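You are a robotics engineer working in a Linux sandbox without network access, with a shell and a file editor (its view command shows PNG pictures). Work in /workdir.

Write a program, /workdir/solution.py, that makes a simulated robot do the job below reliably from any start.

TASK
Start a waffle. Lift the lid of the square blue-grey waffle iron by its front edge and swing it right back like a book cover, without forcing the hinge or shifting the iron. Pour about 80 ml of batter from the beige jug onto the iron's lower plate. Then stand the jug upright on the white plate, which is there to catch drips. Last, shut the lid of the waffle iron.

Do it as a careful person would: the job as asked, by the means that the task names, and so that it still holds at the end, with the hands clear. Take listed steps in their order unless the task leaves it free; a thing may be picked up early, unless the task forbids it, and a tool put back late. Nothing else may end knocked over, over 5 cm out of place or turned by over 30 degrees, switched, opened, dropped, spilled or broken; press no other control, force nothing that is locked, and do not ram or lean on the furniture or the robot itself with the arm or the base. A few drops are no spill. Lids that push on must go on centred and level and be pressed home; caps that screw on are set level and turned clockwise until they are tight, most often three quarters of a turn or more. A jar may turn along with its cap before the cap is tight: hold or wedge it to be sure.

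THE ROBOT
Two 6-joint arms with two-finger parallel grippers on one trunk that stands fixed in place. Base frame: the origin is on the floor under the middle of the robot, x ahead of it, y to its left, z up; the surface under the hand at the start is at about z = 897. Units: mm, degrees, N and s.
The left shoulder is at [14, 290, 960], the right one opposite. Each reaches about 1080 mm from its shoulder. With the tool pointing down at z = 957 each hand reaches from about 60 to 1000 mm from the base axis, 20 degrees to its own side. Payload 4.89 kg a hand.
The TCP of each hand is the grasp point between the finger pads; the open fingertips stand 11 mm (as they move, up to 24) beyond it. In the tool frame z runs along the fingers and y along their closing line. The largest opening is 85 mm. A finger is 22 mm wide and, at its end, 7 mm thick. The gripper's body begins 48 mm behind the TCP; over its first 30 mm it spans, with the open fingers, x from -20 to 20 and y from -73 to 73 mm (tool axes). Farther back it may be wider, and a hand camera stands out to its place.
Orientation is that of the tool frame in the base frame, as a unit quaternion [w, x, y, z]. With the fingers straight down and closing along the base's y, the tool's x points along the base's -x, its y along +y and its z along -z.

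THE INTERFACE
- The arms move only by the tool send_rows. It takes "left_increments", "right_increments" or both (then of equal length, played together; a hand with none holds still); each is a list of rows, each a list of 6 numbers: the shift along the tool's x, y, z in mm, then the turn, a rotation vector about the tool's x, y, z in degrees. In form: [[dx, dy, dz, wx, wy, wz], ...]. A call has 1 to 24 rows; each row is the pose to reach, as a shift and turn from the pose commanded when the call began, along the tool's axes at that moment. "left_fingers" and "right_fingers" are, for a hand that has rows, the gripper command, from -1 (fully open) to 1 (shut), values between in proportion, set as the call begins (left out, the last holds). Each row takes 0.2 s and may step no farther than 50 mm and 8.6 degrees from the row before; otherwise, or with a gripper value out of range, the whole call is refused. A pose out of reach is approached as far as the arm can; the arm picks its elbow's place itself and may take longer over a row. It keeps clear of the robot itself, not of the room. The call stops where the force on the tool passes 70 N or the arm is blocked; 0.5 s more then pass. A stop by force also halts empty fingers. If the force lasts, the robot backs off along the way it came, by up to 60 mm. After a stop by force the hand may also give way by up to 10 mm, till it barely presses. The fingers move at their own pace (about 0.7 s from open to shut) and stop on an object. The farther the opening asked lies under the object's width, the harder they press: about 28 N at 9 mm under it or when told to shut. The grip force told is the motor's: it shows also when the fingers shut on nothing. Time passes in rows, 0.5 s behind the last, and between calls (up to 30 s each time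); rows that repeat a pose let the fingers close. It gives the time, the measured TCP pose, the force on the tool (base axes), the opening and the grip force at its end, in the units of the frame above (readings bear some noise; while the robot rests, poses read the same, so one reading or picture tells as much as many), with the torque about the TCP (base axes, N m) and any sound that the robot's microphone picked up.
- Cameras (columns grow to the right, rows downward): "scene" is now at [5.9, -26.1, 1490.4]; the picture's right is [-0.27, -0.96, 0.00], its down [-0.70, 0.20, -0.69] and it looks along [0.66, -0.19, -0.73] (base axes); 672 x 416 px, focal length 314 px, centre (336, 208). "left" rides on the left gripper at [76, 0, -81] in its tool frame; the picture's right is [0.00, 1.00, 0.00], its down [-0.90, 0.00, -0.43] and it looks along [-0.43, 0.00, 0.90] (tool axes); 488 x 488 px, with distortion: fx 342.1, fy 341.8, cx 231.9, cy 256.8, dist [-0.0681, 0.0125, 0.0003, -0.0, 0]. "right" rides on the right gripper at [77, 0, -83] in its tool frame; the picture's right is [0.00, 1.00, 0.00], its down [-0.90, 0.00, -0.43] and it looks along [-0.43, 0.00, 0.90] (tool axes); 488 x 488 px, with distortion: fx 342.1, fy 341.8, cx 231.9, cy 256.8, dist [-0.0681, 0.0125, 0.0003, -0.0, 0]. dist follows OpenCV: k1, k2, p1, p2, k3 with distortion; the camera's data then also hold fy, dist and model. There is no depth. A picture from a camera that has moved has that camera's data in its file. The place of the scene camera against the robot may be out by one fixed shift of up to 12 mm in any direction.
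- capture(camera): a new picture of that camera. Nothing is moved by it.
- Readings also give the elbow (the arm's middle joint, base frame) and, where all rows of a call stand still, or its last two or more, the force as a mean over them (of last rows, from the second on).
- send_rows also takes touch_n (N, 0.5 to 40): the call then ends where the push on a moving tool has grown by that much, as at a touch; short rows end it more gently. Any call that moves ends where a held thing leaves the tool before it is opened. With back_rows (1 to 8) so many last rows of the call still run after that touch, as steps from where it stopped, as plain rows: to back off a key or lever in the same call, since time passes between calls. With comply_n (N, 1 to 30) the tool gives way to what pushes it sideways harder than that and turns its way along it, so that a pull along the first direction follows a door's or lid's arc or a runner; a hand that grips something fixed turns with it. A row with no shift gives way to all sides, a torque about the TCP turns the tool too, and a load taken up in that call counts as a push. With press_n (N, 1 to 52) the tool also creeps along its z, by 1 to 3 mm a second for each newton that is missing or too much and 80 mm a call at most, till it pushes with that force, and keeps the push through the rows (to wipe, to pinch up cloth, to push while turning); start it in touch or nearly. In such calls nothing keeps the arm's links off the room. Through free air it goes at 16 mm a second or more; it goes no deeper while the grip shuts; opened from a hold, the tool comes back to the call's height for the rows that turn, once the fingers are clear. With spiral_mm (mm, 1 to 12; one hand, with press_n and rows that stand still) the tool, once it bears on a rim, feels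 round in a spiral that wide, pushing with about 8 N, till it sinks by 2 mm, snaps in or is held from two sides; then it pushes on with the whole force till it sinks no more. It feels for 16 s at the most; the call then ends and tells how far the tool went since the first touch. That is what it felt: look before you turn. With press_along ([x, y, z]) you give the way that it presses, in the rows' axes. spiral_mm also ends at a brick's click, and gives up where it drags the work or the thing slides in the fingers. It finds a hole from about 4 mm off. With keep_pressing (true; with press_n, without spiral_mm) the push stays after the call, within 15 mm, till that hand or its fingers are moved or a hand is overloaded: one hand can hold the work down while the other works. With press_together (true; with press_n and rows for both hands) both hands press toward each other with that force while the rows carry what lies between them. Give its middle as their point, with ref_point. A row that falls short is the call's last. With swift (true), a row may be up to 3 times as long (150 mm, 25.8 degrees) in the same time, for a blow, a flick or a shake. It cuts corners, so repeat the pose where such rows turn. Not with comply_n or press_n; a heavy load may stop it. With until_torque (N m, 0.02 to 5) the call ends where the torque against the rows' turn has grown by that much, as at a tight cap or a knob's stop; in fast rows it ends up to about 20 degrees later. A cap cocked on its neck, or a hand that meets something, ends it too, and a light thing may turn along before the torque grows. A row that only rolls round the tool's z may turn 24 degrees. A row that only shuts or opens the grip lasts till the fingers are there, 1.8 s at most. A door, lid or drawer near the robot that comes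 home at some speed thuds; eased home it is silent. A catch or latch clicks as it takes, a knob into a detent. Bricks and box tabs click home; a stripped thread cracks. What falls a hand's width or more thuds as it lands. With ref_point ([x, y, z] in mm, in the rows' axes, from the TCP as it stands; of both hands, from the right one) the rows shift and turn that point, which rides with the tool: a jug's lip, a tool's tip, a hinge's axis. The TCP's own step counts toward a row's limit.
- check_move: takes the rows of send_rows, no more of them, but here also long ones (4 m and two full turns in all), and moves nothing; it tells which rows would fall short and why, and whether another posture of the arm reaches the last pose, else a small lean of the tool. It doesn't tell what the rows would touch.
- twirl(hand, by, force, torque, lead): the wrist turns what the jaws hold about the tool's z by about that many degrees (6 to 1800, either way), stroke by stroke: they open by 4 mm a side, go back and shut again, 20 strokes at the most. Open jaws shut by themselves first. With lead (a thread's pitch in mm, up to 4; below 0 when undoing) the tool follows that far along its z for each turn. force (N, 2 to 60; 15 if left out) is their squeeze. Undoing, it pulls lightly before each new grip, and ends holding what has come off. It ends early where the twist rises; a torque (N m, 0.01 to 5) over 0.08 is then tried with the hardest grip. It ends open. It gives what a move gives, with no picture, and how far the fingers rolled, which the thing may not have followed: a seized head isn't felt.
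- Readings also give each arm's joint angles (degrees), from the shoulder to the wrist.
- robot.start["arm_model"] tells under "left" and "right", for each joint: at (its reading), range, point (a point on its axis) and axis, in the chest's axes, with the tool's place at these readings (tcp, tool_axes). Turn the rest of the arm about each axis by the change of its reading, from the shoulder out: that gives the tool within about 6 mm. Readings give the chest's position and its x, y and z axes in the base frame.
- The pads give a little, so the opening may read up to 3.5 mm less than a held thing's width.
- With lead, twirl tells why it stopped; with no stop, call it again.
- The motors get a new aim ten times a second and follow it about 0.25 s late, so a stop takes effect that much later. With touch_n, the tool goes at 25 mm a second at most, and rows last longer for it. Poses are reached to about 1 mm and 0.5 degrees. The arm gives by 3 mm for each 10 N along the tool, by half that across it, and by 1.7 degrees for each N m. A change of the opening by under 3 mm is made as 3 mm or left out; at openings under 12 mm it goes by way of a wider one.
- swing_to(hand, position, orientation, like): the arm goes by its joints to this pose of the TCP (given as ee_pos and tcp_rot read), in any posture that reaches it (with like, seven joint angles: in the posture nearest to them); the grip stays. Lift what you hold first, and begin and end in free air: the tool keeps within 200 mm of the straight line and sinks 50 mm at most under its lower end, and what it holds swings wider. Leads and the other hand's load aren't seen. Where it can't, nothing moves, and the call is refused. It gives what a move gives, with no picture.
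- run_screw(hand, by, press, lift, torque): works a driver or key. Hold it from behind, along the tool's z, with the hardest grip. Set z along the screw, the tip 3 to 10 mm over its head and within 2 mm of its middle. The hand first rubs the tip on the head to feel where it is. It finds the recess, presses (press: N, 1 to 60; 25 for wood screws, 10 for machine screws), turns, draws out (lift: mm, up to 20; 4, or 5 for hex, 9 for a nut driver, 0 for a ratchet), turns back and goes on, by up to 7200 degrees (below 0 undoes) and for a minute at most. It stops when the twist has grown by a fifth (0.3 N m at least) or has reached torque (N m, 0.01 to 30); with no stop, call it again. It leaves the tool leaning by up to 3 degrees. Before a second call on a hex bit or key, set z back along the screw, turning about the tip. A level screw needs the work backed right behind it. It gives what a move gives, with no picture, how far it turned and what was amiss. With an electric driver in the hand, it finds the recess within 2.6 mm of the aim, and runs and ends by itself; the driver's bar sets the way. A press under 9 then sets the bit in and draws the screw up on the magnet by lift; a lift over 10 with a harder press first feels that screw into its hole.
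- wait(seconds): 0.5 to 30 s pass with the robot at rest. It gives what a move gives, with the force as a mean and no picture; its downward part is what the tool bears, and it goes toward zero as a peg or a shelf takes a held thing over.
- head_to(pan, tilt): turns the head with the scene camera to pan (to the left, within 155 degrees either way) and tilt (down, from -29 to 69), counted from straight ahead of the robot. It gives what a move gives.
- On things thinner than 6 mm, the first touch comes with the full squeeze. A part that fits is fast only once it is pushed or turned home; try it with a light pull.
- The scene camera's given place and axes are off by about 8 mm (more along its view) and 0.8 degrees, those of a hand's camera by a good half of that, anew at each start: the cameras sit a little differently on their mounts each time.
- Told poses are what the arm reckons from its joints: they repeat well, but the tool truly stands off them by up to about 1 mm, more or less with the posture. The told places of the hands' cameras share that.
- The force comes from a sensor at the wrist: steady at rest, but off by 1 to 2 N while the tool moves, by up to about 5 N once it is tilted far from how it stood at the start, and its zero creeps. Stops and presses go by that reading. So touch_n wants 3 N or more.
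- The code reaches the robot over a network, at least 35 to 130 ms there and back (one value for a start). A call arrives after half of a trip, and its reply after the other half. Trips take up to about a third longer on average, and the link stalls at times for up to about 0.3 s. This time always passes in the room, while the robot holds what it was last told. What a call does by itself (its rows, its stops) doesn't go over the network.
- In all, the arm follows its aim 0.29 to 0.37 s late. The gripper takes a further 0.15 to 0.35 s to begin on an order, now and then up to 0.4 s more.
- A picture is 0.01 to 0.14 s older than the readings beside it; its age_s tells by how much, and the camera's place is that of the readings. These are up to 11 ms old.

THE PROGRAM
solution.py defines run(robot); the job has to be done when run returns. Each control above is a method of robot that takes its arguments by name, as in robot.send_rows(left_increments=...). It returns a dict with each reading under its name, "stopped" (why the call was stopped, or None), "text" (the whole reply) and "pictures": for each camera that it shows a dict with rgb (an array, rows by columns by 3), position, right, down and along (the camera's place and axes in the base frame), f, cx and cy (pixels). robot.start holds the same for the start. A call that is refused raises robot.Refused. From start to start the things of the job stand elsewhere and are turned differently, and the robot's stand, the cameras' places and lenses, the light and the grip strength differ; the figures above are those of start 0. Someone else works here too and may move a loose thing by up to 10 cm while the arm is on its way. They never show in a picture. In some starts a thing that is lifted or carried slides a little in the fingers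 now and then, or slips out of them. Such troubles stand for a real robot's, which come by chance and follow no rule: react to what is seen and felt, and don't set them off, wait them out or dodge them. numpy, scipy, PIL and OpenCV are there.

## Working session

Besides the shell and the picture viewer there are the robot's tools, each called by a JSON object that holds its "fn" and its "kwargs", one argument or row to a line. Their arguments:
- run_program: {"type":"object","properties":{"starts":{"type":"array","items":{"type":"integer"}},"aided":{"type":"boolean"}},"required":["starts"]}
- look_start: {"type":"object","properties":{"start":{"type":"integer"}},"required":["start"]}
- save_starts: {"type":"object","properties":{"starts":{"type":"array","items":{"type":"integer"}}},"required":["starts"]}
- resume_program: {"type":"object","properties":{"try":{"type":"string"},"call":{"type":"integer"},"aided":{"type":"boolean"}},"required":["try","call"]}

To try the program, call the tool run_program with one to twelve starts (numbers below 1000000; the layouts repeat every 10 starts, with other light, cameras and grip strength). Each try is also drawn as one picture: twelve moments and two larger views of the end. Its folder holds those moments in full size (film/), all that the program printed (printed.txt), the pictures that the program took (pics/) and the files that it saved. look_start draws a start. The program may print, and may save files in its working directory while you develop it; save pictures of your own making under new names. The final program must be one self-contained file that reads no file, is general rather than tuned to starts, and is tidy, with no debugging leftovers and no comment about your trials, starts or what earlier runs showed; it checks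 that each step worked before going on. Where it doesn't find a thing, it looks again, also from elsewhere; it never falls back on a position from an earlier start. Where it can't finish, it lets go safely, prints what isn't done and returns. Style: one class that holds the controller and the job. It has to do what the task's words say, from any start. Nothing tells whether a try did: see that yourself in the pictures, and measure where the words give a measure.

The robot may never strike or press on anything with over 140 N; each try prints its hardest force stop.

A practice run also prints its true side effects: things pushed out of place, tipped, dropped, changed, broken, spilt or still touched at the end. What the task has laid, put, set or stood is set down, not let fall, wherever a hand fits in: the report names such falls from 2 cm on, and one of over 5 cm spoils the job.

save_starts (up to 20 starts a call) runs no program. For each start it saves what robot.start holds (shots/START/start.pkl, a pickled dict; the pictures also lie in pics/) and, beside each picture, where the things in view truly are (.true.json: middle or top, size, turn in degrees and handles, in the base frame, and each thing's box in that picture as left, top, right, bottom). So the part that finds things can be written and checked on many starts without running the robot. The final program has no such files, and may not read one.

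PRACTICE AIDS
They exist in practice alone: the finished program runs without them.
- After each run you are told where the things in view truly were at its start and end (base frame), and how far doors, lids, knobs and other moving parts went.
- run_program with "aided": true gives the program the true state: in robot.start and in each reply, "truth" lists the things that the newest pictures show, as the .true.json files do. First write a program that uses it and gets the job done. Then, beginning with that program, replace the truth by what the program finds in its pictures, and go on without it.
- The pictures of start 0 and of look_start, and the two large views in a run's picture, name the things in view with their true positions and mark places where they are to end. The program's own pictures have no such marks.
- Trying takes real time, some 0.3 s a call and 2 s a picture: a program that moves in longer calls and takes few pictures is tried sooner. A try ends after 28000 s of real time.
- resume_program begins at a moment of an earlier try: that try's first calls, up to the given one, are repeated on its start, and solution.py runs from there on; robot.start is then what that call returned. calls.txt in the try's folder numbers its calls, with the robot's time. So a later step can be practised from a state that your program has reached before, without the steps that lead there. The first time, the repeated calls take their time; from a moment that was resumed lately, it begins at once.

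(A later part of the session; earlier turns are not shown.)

```bash
cd /workdir; cat dev/p3_engine.py
```

```text
    # ------------------------------------------------------------------ fitting outlines to pictures

    def look(self, camera):
        """Take a picture. Returns it with its gradients, its camera's data and the parts of the robot in the way."""
        picture = self.robot.capture(camera=camera)["pictures"][camera]
        axes = Rotation.from_matrix(np.column_stack([picture["right"], picture["down"], picture["along"]]))
        lab = cv2.cvtColor(np.asarray(picture["rgb"], np.float32) / 255, cv2.COLOR_RGB2Lab)
        soft = cv2.GaussianBlur(lab * np.float32((1, 1.5, 1.5)), (0, 0), 0.8)
        gx, gy = (cv2.Sobel(soft, cv2.CV_32F, dx, 1 - dx, scale=1 / 8) for dx in (1, 0))
        energy = (gx * gx + gy * gy).sum(2, keepdims=True) + 1.5 ** 2
        spheres = [spheres for hand in HANDS
                   for part, spheres in self.bodies(hand, self.tool(hand)[None], self.width(hand)).items()
                   if hand != camera or part == "fingers"]
        return SimpleNamespace(
            lab=lab, slope=(gx, gy), grain=np.stack([(gx * gx - gy * gy).sum(2), 2 * (gx * gy).sum(2)], -1) / energy,
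            frame=pose(picture["position"], axes.as_matrix()) @ self.mount[camera],
            focal=np.array([picture["f"], picture.get("fy", picture["f"])]),
            centre=np.array([picture["cx"], picture["cy"]]), lens=np.asarray(picture.get("dist", np.zeros(5)), float),
            spheres=(np.vstack([centres[0] for centres, _ in spheres]), np.hstack([radii for _, radii in spheres])))

    @staticmethod
    def project(view, points):
        local = (points - view.frame[:3, 3]) @ view.frame[:3, :3]
        depth = np.maximum(local[..., 2], 1e-3)
        x, y = np.clip(local[..., 0] / depth, -2, 2), np.clip(local[..., 1] / depth, -2, 2)
        k1, k2, p1, p2, k3 = view.lens
        r2 = x * x + y * y
        gain = 1 + r2 * (k1 + r2 * (k2 + r2 * k3)) + 2 * p1 * y + 2 * p2 * x
        return np.stack([x * gain + p2 * r2, y * gain + p1 * r2], -1) * view.focal + view.centre

    @staticmethod
    def sample(image, pixels):
        return cv2.remap(image, *np.moveaxis(pixels.astype(np.float32), -1, 0), cv2.INTER_LINEAR)

    @staticmethod
    def parts(thing, T, extra=0.0):
        """(outline, frames) for the parts of a thing; extra is the opening, the lid's angle or the batter's level."""
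        extra = np.asarray(extra, float)
        if thing == "fingers":
            return [("finger", T @ side @ pose(extra[..., None] / 2 * Y)) for side in (np.eye(4), MIRROR)]
        if thing == "iron":
            return [("iron", T), ("lid", T @ swung(LID_HINGE, Y, extra))]
        if thing == "jug":
            return [("jug", T), ("handle", T)]
        if thing == "body":
            return [("jug", T)]
        if thing == "batter":
            radius = np.interp(extra, (JUG_FLOOR, JUG_HEIGHT), JUG_BORE)[..., None, None]
            return [("batter", pose(T[..., :3, 3] + extra[..., None] * T[..., :3, 2], radius * np.eye(3)))]
        return [(thing, T)]

    def contour(self, view, parts, thin=1):
        """For each edge point of the parts: its place, pixel, outward direction, shade and whether it shows."""
        columns = []
        for name, T in parts:
            rows, turned = OUTLINES[name][::thin], np.swapaxes(T[..., :3, :3], -1, -2)
            centre, along, radius = apply(T, rows[:, :3]), unit(rows[:, 3:6] @ turned), rows[:, 12:13]
            sight = centre - view.frame[:3, 3]
            sight -= (sight * along).sum(-1, keepdims=True) * along
            distance = np.linalg.norm(sight, axis=-1, keepdims=True) + 1e-9
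            share = np.minimum(radius / distance, 1)
            normal = (np.sqrt(1 - share ** 2) * np.cross(along, sight) - share * sight) / distance
            points = centre + radius * normal
            pixels = self.project(view, points)
            step = self.project(view, points + along) - pixels + 1e-9
            shows = (share < 0.9) & np.all((pixels > 4) & (pixels < np.array(view.lab.shape[1::-1]) - 5), -1, keepdims=True)
            for way in (rows[:, 6:9], rows[:, 9:12]):
                shows &= (normal * (way @ turned)).sum(-1, keepdims=True) >= 0
            columns.append((points, pixels, unit(step[..., ::-1] * (1, -1)), np.broadcast_to(rows[:, 13:], shows.shape), shows))
        points, pixels, normals, shades, shows = (np.concatenate(column, -2) for column in zip(*columns))
        return points, pixels, normals, shades[..., 0], shows[..., 0]

    def hidden(self, view, points, thing, parts):
        """Which points of a thing lie behind its own parts, another thing or the robot."""
        if thing in ("fingers", "batter"):
            return np.zeros(len(points), bool)
        way = view.frame[:3, 3] - points
        centres, radii = view.spheres
        share = np.clip(((centres[:, None] - points) * way).sum(-1) / (way * way).sum(-1), 0, 1)
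        blocked = (np.linalg.norm(points + share[..., None] * way - centres[:, None], axis=-1) < radii[:, None]).any(0)
        ray = points[:, None] + np.linspace(0.1, 1, 60)[:, None] ** 2 * way[:, None]
        standing = {name: T for other in self.at for name, T in self.parts(other, self.frame(other), self.lid_angle)}
        for name, T in {**standing, **dict(parts)}.items():
            for box in BULK.get(name, ()):
                blocked |= (np.maximum(*beyond((T, *box), ray)) < -4).any(1)
        return blocked

    def agreement(self, view, parts_at, candidates, blur):
        """For each candidate, how well the picture's edges run along the outline."""
        field = cv2.GaussianBlur(view.grain, (0, 0), blur)
        thin = sum(len(OUTLINES[name]) for name, _ in parts_at(candidates[0])) // 150 + 1
        scores = []
        for batch in np.array_split(candidates, len(candidates) // 500 + 1):
            _, pixels, normals, _, shows = self.contour(view, parts_at(batch), thin)
            nx, ny, grain = normals[..., 0], normals[..., 1], self.sample(field, pixels)
            along = grain[..., 0] * (nx * nx - ny * ny) + grain[..., 1] * 2 * nx * ny
            scores.append((shows * along).sum(1) / (shows.sum(1) + 10))
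        return np.concatenate(scores)

    def likeness(self, view, thing, frames):
        """For each frame, the share of the thing's spots that have its colour."""
        spots, low, high = COLOURS[thing]
        median = np.median(view.lab.reshape(-1, 3), 0)
        colours = (self.sample(view.lab, self.project(view, apply(frames, spots))) - median * (0, 1, 1)) / (median[0], 1, 1)
        return np.all((colours > low) & (colours < high), -1).mean(-1)

    def nearest_edges(self, view, pixels, normals, shades, reach):
        """The offset in pixels from each outline point to the likeliest edge across it, and a weight for it."""
        steps = np.arange(-2 * reach, 2 * reach + 0.1, 0.25)
        slope = 0
        for shift in (-1, 0, 1):
            at = (pixels + shift * normals[:, ::-1] * (1, -1))[:, None] + steps[:, None] * normals[:, None]
            slope = slope + sum(self.sample(g, at) * normals[:, k, None, None] for k, g in enumerate(view.slope)) / 3
        strength = np.linalg.norm(slope, axis=-1) * (shades[:, None] * slope[..., 0] >= 0)
        strength = ndimage.gaussian_filter1d(strength, 1.5, axis=1)
        left, middle, right = strength[:, :-2], strength[:, 1:-1], strength[:, 2:]
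        merit = ((middle > left) & (middle >= right)) * middle / (middle + 4) * np.exp(-0.5 * (steps[1:-1] / reach) ** 2)
        best = np.arange(len(pixels)), merit.argmax(1)
        left, middle, right = left[best], middle[best], right[best]
        offset = steps[1:-1][best[1]] + 0.125 * (left - right) / np.minimum(left - 2 * middle + right, -1e-9)
        return offset, (merit[best] > 0) * middle ** 2 / (middle ** 2 + 1.5 ** 2)

    def refine(self, view, thing, parts_at, values, spread):
        """Move an outline onto the edges near it. Returns the share of it that they support, and the values."""
        for reach in (4, 3, 2, 1.5, 1, 1):
            nudged = values + np.vstack([0 * spread, np.diag(spread) / 100])
            points, pixels, normals, shades, shows = self.contour(view, parts_at(nudged))
            use = np.flatnonzero(shows[0])
            use = use[~self.hidden(view, points[0, use], thing, parts_at(values))]
            if len(use) < 10:
                return 0.0, values
            offset, weight = self.nearest_edges(view, pixels[0, use], normals[0, use], shades[0, use], reach)
            effect = 100 * ((pixels[1:, use] - pixels[0, use]) * normals[0, use]).sum(-1)
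            step = np.zeros(len(values))
            for _ in range(4):
                weighted = effect * weight / (1 + (2 * (offset - step @ effect) / reach) ** 2) ** 2
                step = np.linalg.solve(weighted @ effect.T + np.eye(len(values)),
                                       weighted @ offset - values / np.maximum(spread, 1e-6) * (spread > 0))
            values = values + step * spread
        return (weight * (np.abs(offset - step @ effect) < 1)).sum() / (len(use) + 10), values

    def fit(self, view, thing, guess, extra=0.0, pivot=(0, 0, 0), blur=2.5, tries=3, by_colour=False, **freedom):
        """Find a thing near a guessed frame. Returns (support from 0 to 1, frame, extra).

        Each of x, y, z, rx, ry, rz (along and about the guess's axes) and more (added to extra) that may
        change is given as (the range searched either way, the step), or as its likely size alone."""
        def placed(v):
            shifted = pose(v[..., :3] + pivot, Rotation.from_rotvec(np.radians(v[..., 3:6])).as_matrix())
            return guess @ shifted @ pose(-np.asarray(pivot, float)), extra + v[..., 6]

        def parts_at(v):
            return self.parts(thing, *placed(v))

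        spread, step = np.array([np.broadcast_to(freedom.get(name, 0), 2)
                                 for name in ("x", "y", "z", "rx", "ry", "rz", "more")], float).T
        axes = [np.arange(-(s // d), s // d + 1) * d if s > d else [0.0] for s, d in zip(spread, step)]
        candidates = np.stack(np.meshgrid(*axes), -1).reshape(-1, 7)
        scores = self.agreement(view, parts_at, candidates, blur)
        if by_colour:
            scores *= self.likeness(view, thing, placed(candidates)[0]) ** 2
        results = []
        for _ in range(min(tries, len(candidates))):
            start = candidates[scores.argmax()]
            support, values = self.refine(view, thing, parts_at, start, spread)
            if by_colour:
                support *= min(1, 0.2 + self.likeness(view, thing, placed(values[None])[0])[0])
            results.append((support, values))
            scores[np.all(np.abs(candidates - start) <= 2.5 * step, axis=1)] = -np.inf
        support, values = max(results, key=lambda result: result[0])
        return (support, *placed(values))

    def frame(self, thing):
        """Where a thing is now."""
        if thing == "jug" and self.holder:
            return self.tool(self.holder) @ np.linalg.inv(self.grip)
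        return self.at[thing]
```

```bash
cd /workdir; cat dev/p3_vision.py
```

```text
    # ------------------------------------------------------------------ finding the things

    def calibrate(self, hand):
        """Correct the place of a hand's camera by where it sees the open fingers."""
        for roll in (0, 40, -40):
            self.travel(hand, self.park_pose(hand) @ pose(rotation=turn(Z, roll)), width=85)
            view, tool = self.look(hand), self.tool(hand)
            support, seen, _ = self.fit(view, "fingers", tool, self.width(hand), pivot=CAMERA_IN_TOOL,
                                        x=(18, 2), y=(14, 1.6), z=(22, 2.5), rx=0.3, ry=0.3, rz=0.3)
            if support > 0.55:
                self.mount[hand] = np.linalg.inv(view.frame) @ tool @ np.linalg.inv(seen) @ view.frame
                return
        raise RuntimeError(f"the {hand} camera does not make out its fingers")

    def overviews(self):
        """Yield pictures of the counter: by the head from several angles, then by each free hand."""
        free_hands = [hand for hand in HANDS if hand != self.holder]
        for hand in free_hands:
            self.park(hand)
        for pan, tilt in ((0, 45), (-25, 50), (25, 40)):
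            self.state = self.robot.head_to(pan=pan, tilt=tilt)
            yield self.look("scene")
        for hand, side in product(free_hands, (0, -250, 250)):
            if self.go_and_look([hand], on_counter(600, side)[:3, 3], (480, 400), (60, 75), (0, 30, -30)):
                yield self.look(hand)

    def spot(self, view, thing):
        """Search all the counter in a picture for a thing's rough place."""
        support, T, _ = self.fit(view, "body" if thing == "jug" else thing, on_counter(640, 0), self.lid_angle,
                                 blur=1.5, tries=6, by_colour=True, x=(250, 7), y=(550, 7))
        found = support > (0.42 if thing == "jug" else 0.25)
        if found:
            self.at[thing] = T
        return found

    def survey(self):
        for hand in HANDS:
            self.calibrate(hand)
        for view in self.overviews():
            missing = [thing for thing in ("iron", "jug", "plate") if thing not in self.at and not self.spot(view, thing)]
            if not missing:
                break
        else:
            raise RuntimeError("not found: the " + ", the ".join(missing))
        self.room = self.at["iron"]
        self.locate("iron")
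        self.room = self.at["iron"]

    def locate(self, thing):
        """Fix a thing's place from close by. If it is not near its last place, look for it everywhere."""
        inspect = {"iron": self.inspect_iron, "jug": self.inspect_jug, "plate": self.inspect_plate}[thing]
        if inspect(0) or inspect(40):
            return
        for view in self.overviews():
            if self.spot(view, thing) and (inspect(0) or inspect(-40)):
                return
        raise RuntimeError(f"the {thing} was not found")

    def inspect_iron(self, azimuth):
        """Measure the iron's place and its lid's angle from above its front."""
        iron, shut = self.at["iron"], self.lid_angle < 20
        target, distance, pitches = ((-45, 0, 90), 330, (70, 60)) if shut else ((0, 0, 130), 420, (50, 60))
        hand = self.go_and_look(HANDS, apply(iron, [target])[0], (distance,), pitches, azimuth + np.array([0, 20, -20]))
        if not hand:
            return False
        view = self.look(hand)
        guesses = (self.fit(view, "iron", iron, self.lid_angle, x=(130, 5), y=(130, 5), rz=(16, 4)),
                   self.fit(view, "iron", iron, 50, x=(15, 5), y=(15, 5), more=(52, 1.5)))
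        support, iron, angle = max((self.fit(view, "iron", T, angle, blur=1.5, tries=5, x=(14, 2), y=(14, 2), z=0.5,
                                             rz=(4.5, 1.5), more=1) for _, T, angle in guesses), key=lambda fit: fit[0])
        self.note("inspect iron", support, iron, angle)
        if support > 0.4:
            self.at["iron"], self.lid_angle = iron, float(angle)
        return support > 0.4

    def confirm_lid(self, hand):
        """Measure the lid again from just before its handle. False if it is not where it was taken to be."""
        freedom = dict(x=3, y=(10, 2), more=(8, 0.5))
        if self.lid_angle < 20:
            freedom = dict(x=(10, 2), y=(10, 2), z=1, rz=1, more=(4, 1))
        support, iron, angle = self.fit(self.look(hand), "iron", self.at["iron"], self.lid_angle, **freedom)
        self.note("confirm iron", support, iron, angle)
        if support > 0.38:
            self.at["iron"], self.lid_angle = iron, float(angle)
        return support > 0.38

    def inspect_jug(self, azimuth):
        """Measure the standing jug's place and turn from straight above."""
        jug = self.at["jug"]
        hand = self.go_and_look(HANDS, jug[:3, 3] + JUG_HEIGHT * Z, (230, 200), (103.5, 90),
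                                azimuth + np.array([0, 30, -30, 60, -60]))
        if not hand:
            return False
        view = self.look(hand)
        _, jug, _ = self.fit(view, "body", jug, x=(130, 4), y=(130, 4))
        on_handle, jug, _ = self.fit(view, "handle", jug, blur=1.5, tries=5, rz=(180, 1.5))
        support, jug, _ = self.fit(view, "jug", jug, x=1, y=1, rz=1)
        self.note("inspect jug", support, jug, on_handle)
        found = support > 0.38 and on_handle > 0.15
        if found:
            self.at["jug"] = jug
        return found

    def confirm_jug(self, hand):
        """Measure the jug again from just before its handle. False if it is not where it was taken to be."""
        support, jug, _ = self.fit(self.look(hand), "jug", self.at["jug"], pivot=JUG_BAR,
                                   x=(12, 2), y=(12, 3), z=1, rz=(9, 3))
        self.note("confirm jug", support, jug, 0)
        if support > 0.42:
            self.at["jug"] = jug
        return support > 0.42

    def inspect_plate(self, azimuth):
        """Measure the plate's place with a free hand's camera."""
        hand = self.go_and_look(HANDS, self.at["plate"][:3, 3] + 20 * Z, (380, 330), (103.5, 85, 65),
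                                azimuth + np.array([0, 30, -30, 60, -60, 90, -90]))
        if not hand:
            return False
        view = self.look(hand)
        _, plate, _ = self.fit(view, "plate", self.at["plate"], x=(130, 4), y=(130, 4))
        support, plate, _ = self.fit(view, "plate", plate, blur=1, tries=5, x=(6, 1), y=(6, 1), z=1)
        self.note("inspect plate", support, plate, 0)
        if support > 0.4:
            self.at["plate"] = on_counter(*plate[:2, 3])
        return support > 0.4

    def seen_grip(self):
        """The holding hand's pose in the jug's frame as its camera sees the handle; None if that is not made out."""
        support, jug, _ = self.fit(self.look(self.holder), "handle", self.frame("jug") @ swung(JUG_BAR, Y, 18),
                                   pivot=JUG_BAR - (8, 0, 6), tries=6, x=(12, 2), y=3, z=(8, 2), rx=2, ry=(34, 2), rz=2)
        self.note("watch grip", support, jug, 0)
        return np.linalg.inv(jug) @ self.tool(self.holder) if support > 0.4 else None

    def read_level(self, watcher):
        """The batter's level above the foot of the held jug, seen from straight above; None if it is not made out."""
        self.pause(1.5)
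        view, rim = self.look(watcher), JUG_HEIGHT * Z
        on_rim, jug, _ = self.fit(view, "jug", self.frame("jug"), pivot=rim, tries=5, x=(16, 2), y=(16, 2), z=(4, 2), rz=(8, 2))
        on_batter, jug, level = self.fit(view, "batter", jug, 55, pivot=rim, blur=1.5, tries=5,
                                         more=(50, 2), rx=(6, 1), ry=(6, 1))
        self.note("level", on_rim, jug, (round(on_batter, 2), round(float(level), 2), round(lean(jug), 2)))
        if on_rim < 0.4 or on_batter < 0.35:
            return None
        self.grip = np.linalg.inv(jug) @ self.tool(self.holder)
        return float(level)
```

```bash
cd /workdir; sed -n 1,250p dev/p4_job.py
```

```text
    # ------------------------------------------------------------------ the lid

    def lid_path(self, style, angles):
        """Tool poses that hold the lid's bar at these lid angles. The round bar turns between the pads."""
        shut_pitch, skew, camera_side, along = style
        angles = np.asarray(angles, float)
        pitch = np.interp(angles, (15, 75), (shut_pitch, 32))
        bar = swung(LID_HINGE, Y, angles) @ np.r_[LID_BAR + along * Y, 1]
        rotation = turn(Y, pitch) @ turn(Z, skew) @ pointing(0, 0) @ turn(Z, 90 * camera_side)
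        return self.at["iron"] @ pose(bar[..., :3], rotation) @ pose(-3 * Z)

    def plan_lid(self):
        """The hand and the style of grip that swing the lid with most room to spare."""
        best = (-np.inf, -np.inf, None, None)
        for hand in HANDS:
            for style in product((35, 48, 60, 72), (0, 25, -25), (1, -1), (0, 15, -15)):
                cost = 0.4 * (style[0] - 35) + 0.2 * abs(style[1]) + 0.2 * abs(style[3])
                if 30 - cost <= best[0]:
                    continue
                arc = self.lid_path(style, np.linspace(0, LID_OPEN, 11))
                path = np.vstack([arc[:1] @ pose(-70 * Z), arc, arc[-1:] @ pose(-70 * Z)])
                free = self.clearance(hand, path, 40, ("lid", "iron"), other=self.park_pose(self.other(hand)))
                if min(free, 30) - cost > best[0]:
                    best = (min(free, 30) - cost, free, hand, style)
        if best[1] < 0:
            raise RuntimeError("the lid's handle cannot be reached")
        return best[2:]

    def take_lid(self):
        """Close a hand on the lid's bar. Returns the hand, the style of its grip and its force reading without load."""
        for _ in range(4):
            hand, style = self.plan_lid()
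            self.park(self.other(hand))
            self.travel(hand, self.lid_path(style, self.lid_angle) @ pose(-70 * Z), width=42)
            if self.confirm_lid(hand):
                goal = self.lid_path(style, self.lid_angle)
                self.drive(hand, straight(self.tool(hand), goal @ pose(-45 * Z), 15)[1:])
                if not self.follow(hand, straight(self.tool(hand), goal, 5)[1:], touch_n=6):
                    self.pause(0.5)
                    zero = self.force(hand)
                    self.set_fingers(hand, 0)
                    if 11 < self.width(hand) < 20:
                        return hand, style, zero
                self.back_off(hand, 42)
            self.locate("iron")
        raise RuntimeError("the lid's handle could not be gripped")

    def back_off(self, hand, width, distance=70):
        """Open the fingers and draw them straight back."""
        self.set_fingers(hand, width)
        here = self.tool(hand)
        self.follow(hand, straight(here, here @ pose(-distance * Z), 10)[1:])

    def force(self, hand):
        return np.array(self.state.get(hand + "_mean force", self.state[hand + "_contact_force"]), float)

    def lead_lid(self, hand, style, end, zero):
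        """Lead the gripped lid to an angle in short arcs, giving way to any pull towards or away from the hinge."""
        axes, offset = self.at["iron"][:3, :3], np.zeros(3)
        marks = np.linspace(self.lid_angle, end, int(abs(end - self.lid_angle) / 6) + 2)
        for start, stop in zip(marks, marks[1:]):
            radial = axes @ turn(Y, start) @ unit(LID_BAR - LID_HINGE)
            force = self.force(hand) - zero
            self.dbg_arc(hand, start, force, radial, offset)
            if np.linalg.norm(force) > 25 or self.width(hand) < 8:
                return None
            change = np.clip(0.18 * (force @ radial), -2, 2) * radial + 0.1 * (force @ axes[:, 1]) * axes[:, 1]
            shares = np.array([0.2, 0.4, 0.6, 0.8, 1, 1, 1])
            path = pose(offset + shares[:, None] * change) @ self.lid_path(style, start + shares * (stop - start))
            offset += change
            if self.follow(hand, path, bound=True):
                return None
            self.lid_angle = stop
        return offset

    def swing_lid(self, opening):
        """Open or shut the lid, and see that it stays so."""
        for _ in range(3):
            hand, style, zero = self.take_lid()
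            near, end = (94.0, 98.0) if opening else (5.0, -4.0)
            offset = self.lead_lid(hand, style, near, zero)
            if offset is not None:
                creep = np.linspace(near, end, 25)[1:]
                self.follow(hand, pose(offset) @ self.lid_path(style, creep), bound=True, touch_n=4)
                self.lid_angle = max(end, 0.0)
            self.back_off(hand, 34)
            if not self.confirm_lid(hand):
                self.locate("iron")
            if self.lid_angle > 95 if opening else self.lid_angle < 1.5:
                return
        raise RuntimeError(f"the lid stands at {self.lid_angle:.0f} degrees")

    # ------------------------------------------------------------------ planning for the jug

    @staticmethod
    def handle_grip(side, slant):
        """Tool pose in the jug's frame: level, from one side, with the handle's upper bar lying on the lower pad.

        The pads thus bear the jug's weight and moment without relying on friction."""
        rotation = turn(Y, -JUG_BAR_SLOPE) @ pointing(side * (90 - slant), 0) @ turn(Z, 90 * side)
        return pose(JUG_BAR, rotation) @ pose(-2 * Z)

    @staticmethod
    def upright(grip, position, azimuth):
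        """Jug poses, upright at a position and turned so that the hand that holds it points towards an azimuth."""
        return pose(position, turn(Z, np.asarray(azimuth) - heading(grip[:3, 2])))

    @staticmethod
    def raised(T, grip):
        """A tool pose lifted so that the jug is at carrying height."""
        return pose((COUNTER_Z + CARRY_HEIGHT - (T @ np.linalg.inv(grip))[2, 3]) * Z) @ T

    def carry_path(self, grip, start, goal, rows=None):
        """Tool poses that carry the jug, upright and with a soft start and end, between two tool poses."""
        a, b = (T @ np.linalg.inv(grip) for T in (start, goal))
        azimuths = heading(start[:3, 2]), heading(goal[:3, 2])
        if rows is None:
            rows = int(max(gap(a, b)[0] / 15, abs(azimuths[1] - azimuths[0]) / 4, gap(start, goal)[0] / 18)) + 4
        s = eased(rows)
        position = a[:3, 3] + s[:, None] * (b[:3, 3] - a[:3, 3])
        return self.upright(grip, position, azimuths[0] + s * (azimuths[1] - azimuths[0])) @ grip

    def pour_path(self, grip, azimuth, tilts):
        """Tool poses that tilt the jug, with its lip just short of the pan's middle and its handle at one height."""
        facing = self.upright(grip, np.zeros(3), azimuth)[:3, :3]
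        rotation = facing @ turn(Y, np.atleast_1d(tilts))
        height = CARRY_HEIGHT + JUG_BAR[2] + rotation[:, 2] @ (JUG_LIP - JUG_BAR)
        lip = self.at["iron"][:3, 3] - 10 * facing[:, 0] + height[:, None] * Z
        return pose(lip, rotation) @ pose(-JUG_LIP) @ grip

    def room_to_carry(self, hand, path, grip, touching=()):
        """The clearance for a level hand along a path, with the other hand parked."""
        return self.clearance(hand, path, 28, touching, grip, self.park_pose(self.other(hand), STEEP), LEVEL)

    def plan_pour(self, hand, grip, start):
        """The best (merit, hand azimuth) for pouring, coming from a tool pose."""
        options = []
        for azimuth in range(-80, 81, 10):
            tilting = self.pour_path(grip, azimuth, np.linspace(0, 72, 7))
            path = np.vstack([self.carry_path(grip, start, tilting[0], 6), tilting])
            free = self.room_to_carry(hand, path, grip, ("iron",))
            options.append((min(free, 35) - 0.02 * abs(azimuth - heading(start[:3, 2])), azimuth))
        return max(options)

    def plan_standing(self, hand, grip, start, spots, touching):
        """The best (clearance, tool pose) with the jug standing on one of some spots, coming from a tool pose."""
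        options = []
        for spot, azimuth in product(spots, range(-90, 91, 15)):
            jug = self.upright(grip, spot, azimuth)
            T = jug @ grip
            path = np.vstack([self.carry_path(grip, start, self.raised(T, grip), 5), [T]])
            free = min(self.room_to_carry(hand, path, grip, touching),
                       self.room_to_carry(hand, T @ pose(-70 * Z), None, ("jug",)))
            room_at_lid = np.linalg.norm(apply(jug, [JUG_BAR]) - apply(self.at["iron"], [LID_BAR - 60 * X]))
            merit = min(free, 20) + 0.05 * min(room_at_lid, 150) - 0.02 * sum(gap(start, T))
            options.append((merit, free, T))
        return max(options, key=lambda option: option[0])[1:]

    def plan_placing(self, hand, grip, start):
        """As plan_standing, for the plate: its middle, or a little beyond if that is close to the lid's handle."""
        middle = self.at["plate"][:3, 3] + PLATE_FLOOR * Z
        away = (middle - apply(self.at["iron"], [LID_BAR])[0]) * (1, 1, 0)
        spot = middle + np.clip(0.4 * (150 - np.linalg.norm(away)), 0, 12) * unit(away)
        return self.plan_standing(hand, grip, start, [spot], ("counter", "plate"))

    def plan_jug(self, jug):
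        """The best (merit, hand, grip) for picking the jug up, pouring from it and putting it on the plate."""
        best = (0.0, None, None)
        for slant, side, hand in product((0, 10, -10), (1, -1), HANDS):
            grip, cost = self.handle_grip(side, slant), 1.2 * abs(slant)
            T = jug @ grip
            before, lifted = T @ pose(-70 * Z), self.raised(T, grip)
            free = min(self.room_to_carry(hand, [pose(70 * Z) @ before, before, T, lifted], None, ("jug",)) + 10, 35)
            if free - cost > best[0]:
                free = min(free, self.plan_pour(hand, grip, lifted)[0])
            if free - cost > best[0]:
                free = min(free, self.plan_placing(hand, grip, lifted)[0] + 10)
            if free - cost > best[0]:
                best = (free - cost, hand, grip)
        return best

    def plan_turning(self):
        """A hand and the tool poses with which it turns the standing jug to where its handle is easy to take."""
        jug, best = self.at["jug"], (0.0, None, None)
        for angle in sorted(range(-180, 181, 15), key=abs)[1:]:
            cost = 0.05 * abs(angle)
            if 25 - cost <= best[0]:
                break
            turning = jug @ pose(rotation=turn(Z, np.linspace(0, angle, abs(angle) // 3 + 1)))
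            merit = min(self.plan_jug(turning[-1])[0], 25)
            for hand, roll in product(HANDS, (0, 180)):
                grip = pose(JUG_BAR - 4 * X, pointing(roll, 90))
                path = turning @ grip
                way = np.vstack([pose(70 * Z) @ path[:1], path[::5], pose(70 * Z) @ path[-1:]])
                free = self.clearance(hand, way, 34, ("counter",), grip, self.park_pose(self.other(hand), STEEP), STEEP)
                if min(merit, free + 10) - cost > best[0]:
                    best = (min(merit, free + 10) - cost, hand, path)
        return best[1:]

    def plan_gauging(self):
        """A tool pose for holding the jug, over the plate if possible, and one for looking straight into it."""
        hand, start = self.holder, self.aim[self.holder]
        spots = [self.at["plate"][:3, 3], *apply(self.room, [(-235, 0, 0), (-235, -100, 0)])] + CARRY_HEIGHT * Z
        best = (0.0, None, None)
        for (rank, spot), azimuth in product(enumerate(spots), (0, 30, -30, 60, -60)):
            cost = 5 * rank + 0.02 * abs(azimuth - heading(start[:3, 2]))
            if 25 - cost <= best[0]:
                continue
            T = self.upright(self.grip, spot, azimuth) @ self.grip
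            free = min(25, self.room_to_carry(hand, self.carry_path(self.grip, start, T, 5), self.grip),
                       self.plan_pour(hand, self.grip, T)[0])
            if free - cost > best[0]:
                room, _, view = self.viewpoint([self.other(hand)], spot + JUG_HEIGHT * Z, (165,), (103.5,),
                                               (0, 30, -30, 60, -60, 90, -90, 120, -120, 150, -150), other=T)
                if min(free, room) - cost > best[0]:
                    best = (min(free, room) - cost, T, view)
        if best[1] is None:
            raise RuntimeError("there is no place to look into the jug")
        return best[1:]

    # ------------------------------------------------------------------ handling the jug

    def make_ready(self, hand, wrist_sign):
        """Put one hand's wrist in a posture, and the other hand out of its way."""
        self.set_wrist(self.other(hand), STEEP)
        self.park(self.other(hand))
        self.set_wrist(hand, wrist_sign)

    def grip_handle(self, hand, goal, opening):
        """Move straight in and close on the jug's handle. False, with the hand drawn back, if it is not there."""
        self.drive(hand, straight(self.tool(hand), goal @ pose(-45 * Z), 12)[1:])
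        if not self.follow(hand, straight(self.tool(hand), goal, 4)[1:], touch_n=4):
            self.set_fingers(hand, 0)
            if 8 < self.width(hand) < 15.5:
                return True
        self.back_off(hand, opening)
        return False

    def turn_jug(self, hand, path):
        """Turn the standing jug on the spot, by its handle from above."""
        self.make_ready(hand, STEEP)
        self.travel(hand, path[0] @ pose(-70 * Z), width=34)
        if self.grip_handle(hand, path[0], 34):
            self.follow(hand, path[1:], bound=True)
            self.back_off(hand, 34)

    def take_jug(self):
        """Grip the jug by its handle and lift it."""
        for _ in range(6):
```

```bash
cd /workdir; sed -n 250,480p dev/p4_job.py; cat dev/p5_debug.py
```

```text
        for _ in range(6):
            self.locate("jug")
            merit, hand, grip = self.plan_jug(self.at["jug"])
            turner, turning = self.plan_turning() if merit < 5 else (None, None)
            if turner:
                self.turn_jug(turner, turning)
                continue
            if not hand:
                break
            self.make_ready(hand, LEVEL)
            self.travel(hand, self.at["jug"] @ grip @ pose(-70 * Z), width=28)
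            if self.confirm_jug(hand) and self.grip_handle(hand, self.at["jug"] @ grip, 28):
                self.holder, self.grip, self.grip_width, self.askew = hand, grip, self.width(hand), False
                self.carry(straight(self.aim[hand], pose(15 * Z) @ self.aim[hand], 3)[1:])
                self.bring(self.raised(self.aim[hand], grip))
                return self.check_grip()
        raise RuntimeError("the jug's handle could not be gripped")

    def check_width(self):
        if abs(self.width(self.holder) - self.grip_width) > 1.3:
            raise InterruptedError

    def check_grip(self):
        """See and feel that the jug still sits in the fingers as it did."""
        self.check_width()
        seen = self.seen_grip()
        if seen is not None and max(gap(seen, self.grip)) > 7:
            raise InterruptedError

    def carry(self, path):
        """Follow a path with the jug, feeling on the way that it stays put in the fingers."""
        for first in range(0, len(path), 12):
            try:
                self.drive(self.holder, path[first:first + 12], bound=first > 0)
            finally:
                self.check_width()

    def bring(self, goal):
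        self.carry(self.carry_path(self.grip, self.aim[self.holder], goal))

    def steady(self):
        """The jug has shifted in the fingers: see how it sits now and bring it upright, or give it up if it is gone."""
        hand, self.askew = self.holder, True
        print("The jug shifted in the fingers.")
        for _ in range(5):
            self.pause(0.5)
            if self.width(hand) < 5:
                self.at["jug"], self.holder = on_counter(*self.frame("jug")[:2, 3]), None
                return self.back_off(hand, 28)
            seen, here, self.grip_width = self.seen_grip(), self.tool(hand), self.width(hand)
            if seen is None:
                self.drive(hand, straight(here, pose((-10, 0, 15)) @ here, 8)[1:])
                continue
            self.grip = seen
            level = self.upright(seen, np.zeros(3), heading(here[:3, 2])) @ seen
            self.drive(hand, straight(here, pose(here[:3, 3] + 10 * Z, level[:3, :3]), 8, 3)[1:])
            self.drive(hand, self.carry_path(seen, self.aim[hand], self.raised(self.aim[hand], seen)))
            if abs(self.width(hand) - self.grip_width) <= 1.3:
                return
        raise RuntimeError("the jug does not stay put in the fingers")

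    def set_down(self, standing):
        """Lower the jug to where it should stand till its weight is taken, and draw the finger out of the handle."""
        hand = self.holder
        self.bring(pose(14 * Z) @ standing)
        stop = self.follow(hand, straight(self.tool(hand), pose(-12 * Z) @ standing, 1.1)[1:], touch_n=4.5)
        self.dbg_land(stop, standing)
        self.at["jug"], self.holder = standing @ np.linalg.inv(self.grip), None
        self.back_off(hand, 28)

    def set_aside(self):
        """Stand the jug on a free spot of the counter."""
        hand = self.holder
        spots = apply(self.room, list(product((-260, -210), range(-330, 100, 60), (0,))))
        free, T = self.plan_standing(hand, self.grip, self.aim[hand], spots, ("counter",))
        if free < 0:
            raise RuntimeError("there is no room to put the jug down")
        self.bring(self.raised(T, self.grip))
        self.set_down(T)

    def with_jug(self, task, regrip):
        """Do a task with the jug in hand. If it shifts in the fingers, right it, grip it anew if asked, and go on."""
        for _ in range(8):
            try:
                if self.holder and self.askew and regrip:
                    self.set_aside()
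                if not self.holder:
                    self.take_jug()
                return task()
            except InterruptedError:
                self.steady()
        raise RuntimeError("the jug does not stay put in the fingers")

    # ------------------------------------------------------------------ pouring

    def gauge(self, place, view):
        """Show the jug to the other hand's camera. Returns the ml in it and renews the knowledge of the grip."""
        watcher = self.other(self.holder)
        self.bring(place)
        for roll in (0, 25, -25):
            self.travel(watcher, swung(self.frame("jug")[:3, 3], Z, roll) @ view, width=85)
            level = self.read_level(watcher)
            if level is not None:
                self.dbg_oblique(watcher)
                break
        self.park(watcher)
        self.check_grip()
        if level is None:
            raise RuntimeError("the batter's level cannot be read")
        return self.volume_below(level)

    @staticmethod
    def volume_below(level):
        """The ml in the upright jug at a level above its foot."""
        low, high = np.interp((JUG_FLOOR, level), (JUG_FLOOR, JUG_HEIGHT), JUG_BORE)
        return np.pi * (level - JUG_FLOOR) * (low * low + low * high + high * high) / 3000

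    @staticmethod
    def tilt_that_keeps(volume):
        """The tilt at which just this many ml stay behind the lip."""
        tilts = np.arange(88.0, 0, -0.5)
        z = np.linspace(JUG_FLOOR, JUG_HEIGHT, 200)
        radius = np.interp(z, (JUG_FLOOR, JUG_HEIGHT), JUG_BORE)
        shore = np.clip((JUG_LIP[0] - (JUG_LIP[2] - z) / np.tan(np.radians(tilts))[:, None]) / radius, -1, 1)
        area = radius ** 2 * (np.arccos(shore) - shore * np.sqrt(1 - shore ** 2))
        return float(np.interp(volume, area.mean(1) * (JUG_HEIGHT - JUG_FLOOR) / 1000, tilts))

    def pour_once(self, onset, tilt):
        """Tilt the jug over the pan, slowly from where the batter reaches the lip, let it run, and right the jug."""
        hand, dry = self.holder, min(onset, tilt) - 10
        merit, azimuth = self.plan_pour(hand, self.grip, self.aim[hand])
        if merit < 0:
            raise RuntimeError("the pan cannot be reached with the jug")
        self.bring(self.pour_path(self.grip, azimuth, 0)[0])
        self.carry(self.pour_path(self.grip, azimuth, dry * eased(12)))
        self.check_grip()
        try:
            self.carry(self.pour_path(self.grip, azimuth, np.linspace(dry, tilt, 25)[1:]))
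            for _ in range(4):
                self.pause(1.5)
                self.check_width()
            self.dbg_pour(onset, tilt)
        finally:
            self.drive(hand, self.pour_path(self.grip, azimuth, lean(self.frame("jug")) - 25 * eased(10)))
        self.check_width()
        self.carry(self.pour_path(self.grip, azimuth, (tilt - 25) * (1 - eased(12))))

    def pour(self):
        """Pour the portion in a first, short helping and then the rest, gauging the jug in between."""
        place, view = self.plan_gauging()
        left = self.gauge(place, view)
        self.full = self.full or left
        share, excess = 0.55, 0.0
        for _ in range(5):
            missing = PORTION_ML - (self.full - left)
            if missing < 7:
                return print(f"Poured {self.full - left:.0f} ml.")
            tilt = self.tilt_that_keeps(left - share * missing) + excess
            self.pour_once(self.tilt_that_keeps(left), tilt)
            before, left = left, self.gauge(place, view)
            print(f"   poured {self.full - left:.0f} of {self.full:.0f}; excess {tilt - self.tilt_that_keeps(left):.2f}")
            share, excess = (1.0, tilt - self.tilt_that_keeps(left)) if before - left > 5 else (share, excess + 1.5)
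        raise RuntimeError(f"only {self.full - left:.0f} ml came out")

    # ------------------------------------------------------------------ the job

    def lower_onto_plate(self):
        """Hold the jug over the plate, see that the plate is there, and set the jug down."""
        hand = self.holder
        for _ in range(4):
            free, T = self.plan_placing(hand, self.grip, self.aim[hand])
            if free < 0 and self.askew:
                self.set_aside()
                return
            if free < 0:
                break
            self.bring(self.raised(T, self.grip))
            self.bring(pose(50 * Z) @ T)
            expected = self.at["plate"]
            self.locate("plate")
            self.park(self.other(hand))
            self.check_grip()
            shift = self.at["plate"][:3, 3] - expected[:3, 3]
            if np.linalg.norm(shift) < 25:
                self.bring(pose(shift + 30 * Z) @ T)
                return self.set_down(pose(shift) @ T)
            self.bring(self.raised(T, self.grip))
        raise RuntimeError("the plate cannot be reached with the jug")

    def place_jug(self):
        """Stand the jug on the plate, and see that it stands there."""
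        for _ in range(3):
            self.with_jug(self.lower_onto_plate, regrip=False)
            for hand in HANDS:
                self.set_wrist(hand, STEEP)
            self.locate("jug")
            self.locate("plate")
            if np.linalg.norm((self.at["jug"] - self.at["plate"])[:2, 3]) < 25:
                return
        raise RuntimeError("the jug does not stand on the plate")

    def withdraw(self):
        """Put down the jug if it is still held, and take the hands out of the way."""
        if self.holder:
            self.steady()
            self.with_jug(self.set_aside, regrip=False)
        for hand in HANDS:
            if self.width(hand) < 25:
                self.back_off(hand, 34)
            self.park(hand)

    def run(self):
        steps = [("find the iron, the jug and the plate", self.survey),
                 ("open the lid", lambda: self.swing_lid(True)),
                 ("pour the batter", lambda: self.with_jug(self.pour, regrip=True)),
                 ("stand the jug on the plate", self.place_jug),
                 ("shut the lid", lambda: self.swing_lid(False))]
        try:
            while steps:
                steps[0][1]()
                print(round(self.state["t"]), "done:", steps[0][0])
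                steps.pop(0)
        except (RuntimeError, self.robot.Refused) as trouble:
            print(f"Stopped, as {trouble}. Not done: {'; '.join(name for name, _ in steps)}.")
        try:
            self.withdraw()
        except (RuntimeError, InterruptedError, self.robot.Refused) as trouble:
            print(f"Not done: taking the hands away ({trouble}).")


class Debug(WaffleJob):
    OBLIQUE = True
    count = 0
    seen = {}
    def look(self, camera):
        import pickle, inspect
        real = self.robot.capture
        class R:
            def capture(_, camera):
                r = real(camera=camera); self.last = r; return r
        robot, self.robot = self.robot, R()
        view = WaffleJob.look(self, camera)
        self.robot = robot
        self.seen = {t['name']: t for t in self.last.get('truth') or []}
        self.count += 1
        tag = inspect.stack()[1].function
        pickle.dump({'pic': self.last['pictures'][camera], 'cam': camera, 'truth': self.last.get('truth'), 'tool': {h: self.tool(h) for h in HANDS},
                     'width': {h: self.width(h) for h in HANDS}, 'sign': {h: self.wrist_sign(h) for h in HANDS}, 'mount': dict(self.mount), 'at': dict(self.at),
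                     'holder': self.holder, 'grip': self.grip, 'lid': self.lid_angle, 'state': {k: v for k, v in self.state.items() if 'force' in k or 'moment' in k}}, open(f'{self.count:02d}_{tag}.pkl', 'wb'))
        return view
    def note(self, what, support, T, extra):
        np.set_printoptions(precision=1, suppress=True, linewidth=200)
        out = ''
        j, l, p = [self.seen.get(n) for n in ('batter jug', 'waffle iron lid', 'side plate')]
        if 'iron' in what and l:
            out = f"err {T[:3, 3] - (l['pivot'][0] - 100, l['pivot'][1], 897)} yaw {heading(T[:3, 0]):.1f} lid true {l['now']}"
        elif 'plate' in what and p:
            out = f"err {T[:2, 3] - p['centre'][:2]}"
        elif j and 'iron' not in what and 'plate' not in what:
            out = f"err {apply(T, [(-21, 0, 60)])[0] - j['centre']} yaw {(heading(np.cross(T[:3, 1], Z)) - j['yaw'] + 180) % 360 - 180:.1f} tilt {lean(T):.1f} true {j['tilt']}"
        elif not self.seen:
            out = f"at {T[:3, 3]} yaw {heading(np.cross(T[:3, 1], Z)):.1f} tilt {lean(T):.1f}"
        if self.holder:
            g = np.linalg.inv(T) @ self.tool(self.holder); side = np.sign(g[1, 2])
            d = np.linalg.inv(self.handle_grip(side, 0)) @ g
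            if 'plate' not in what: out += f" | grip {g[:3, 3] - JUG_BAR} {np.degrees(Rotation.from_matrix(g[:3,:3] @ self.handle_grip(side, 0)[:3,:3].T).as_rotvec())} w {self.width(self.holder)}"
        print(round(self.state['t']), what, round(float(support), 2), np.round(extra, 2).tolist(), out)
    def dbg_arc(self, hand, start, force, radial, offset):
        self.arc = max(getattr(self, 'arc', 0), np.linalg.norm(force))
    def swing_lid(self, opening):
        self.arc = 0
        WaffleJob.swing_lid(self, opening)
        print('   lid force', round(self.arc, 1))
    def dbg_pour(self, onset, tilt):
        print('   onset', round(onset, 2), 'tilt', round(tilt, 2))
        self.seen_grip()
    def dbg_land(self, stop, standing):
        print('   landed', stop, (self.tool(self.holder) - standing)[:3, 3])
    def dbg_oblique(self, watcher):
        if not self.OBLIQUE: return
        here, c = self.aim[watcher], apply(self.frame('jug'), [(0, 0, 100)])[0]
        for axis, deg in ((here[:3, 1], 24), (here[:3, 1], -24), (np.cross(here[:3, 1], Z), 24), (np.cross(here[:3, 1], Z), -24)):
            T = pose(25 * Z) @ swung(c, axis, deg) @ here
            path = straight(self.tool(watcher), T, 25, 6)[1:]
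            if self.clearance(watcher, path, 85) > 5:
                self.drive(watcher, path); self.pause(0.5); self.look(watcher)
                self.drive(watcher, straight(self.tool(watcher), here, 25, 6)[1:])
    def plan_jug(self, jug):
        r = WaffleJob.plan_jug(self, jug)
        if jug is self.at['jug']: print('   jug plan', round(r[0]), r[1], r[1] and (round(heading(r[2][:3, 2])), 'azimuth', round(heading((jug @ r[2])[:3, 2]))))
        return r
    def steady(self):
        print(round(self.state['t']), '   SLID width', self.grip_width, '->', self.width(self.holder), self.state.get('stopped'))
        WaffleJob.steady(self)
    def plan_lid(self):
        r = WaffleJob.plan_lid(self); print('   lid plan', r); return r


def run(robot):
    Debug(robot).run()
```

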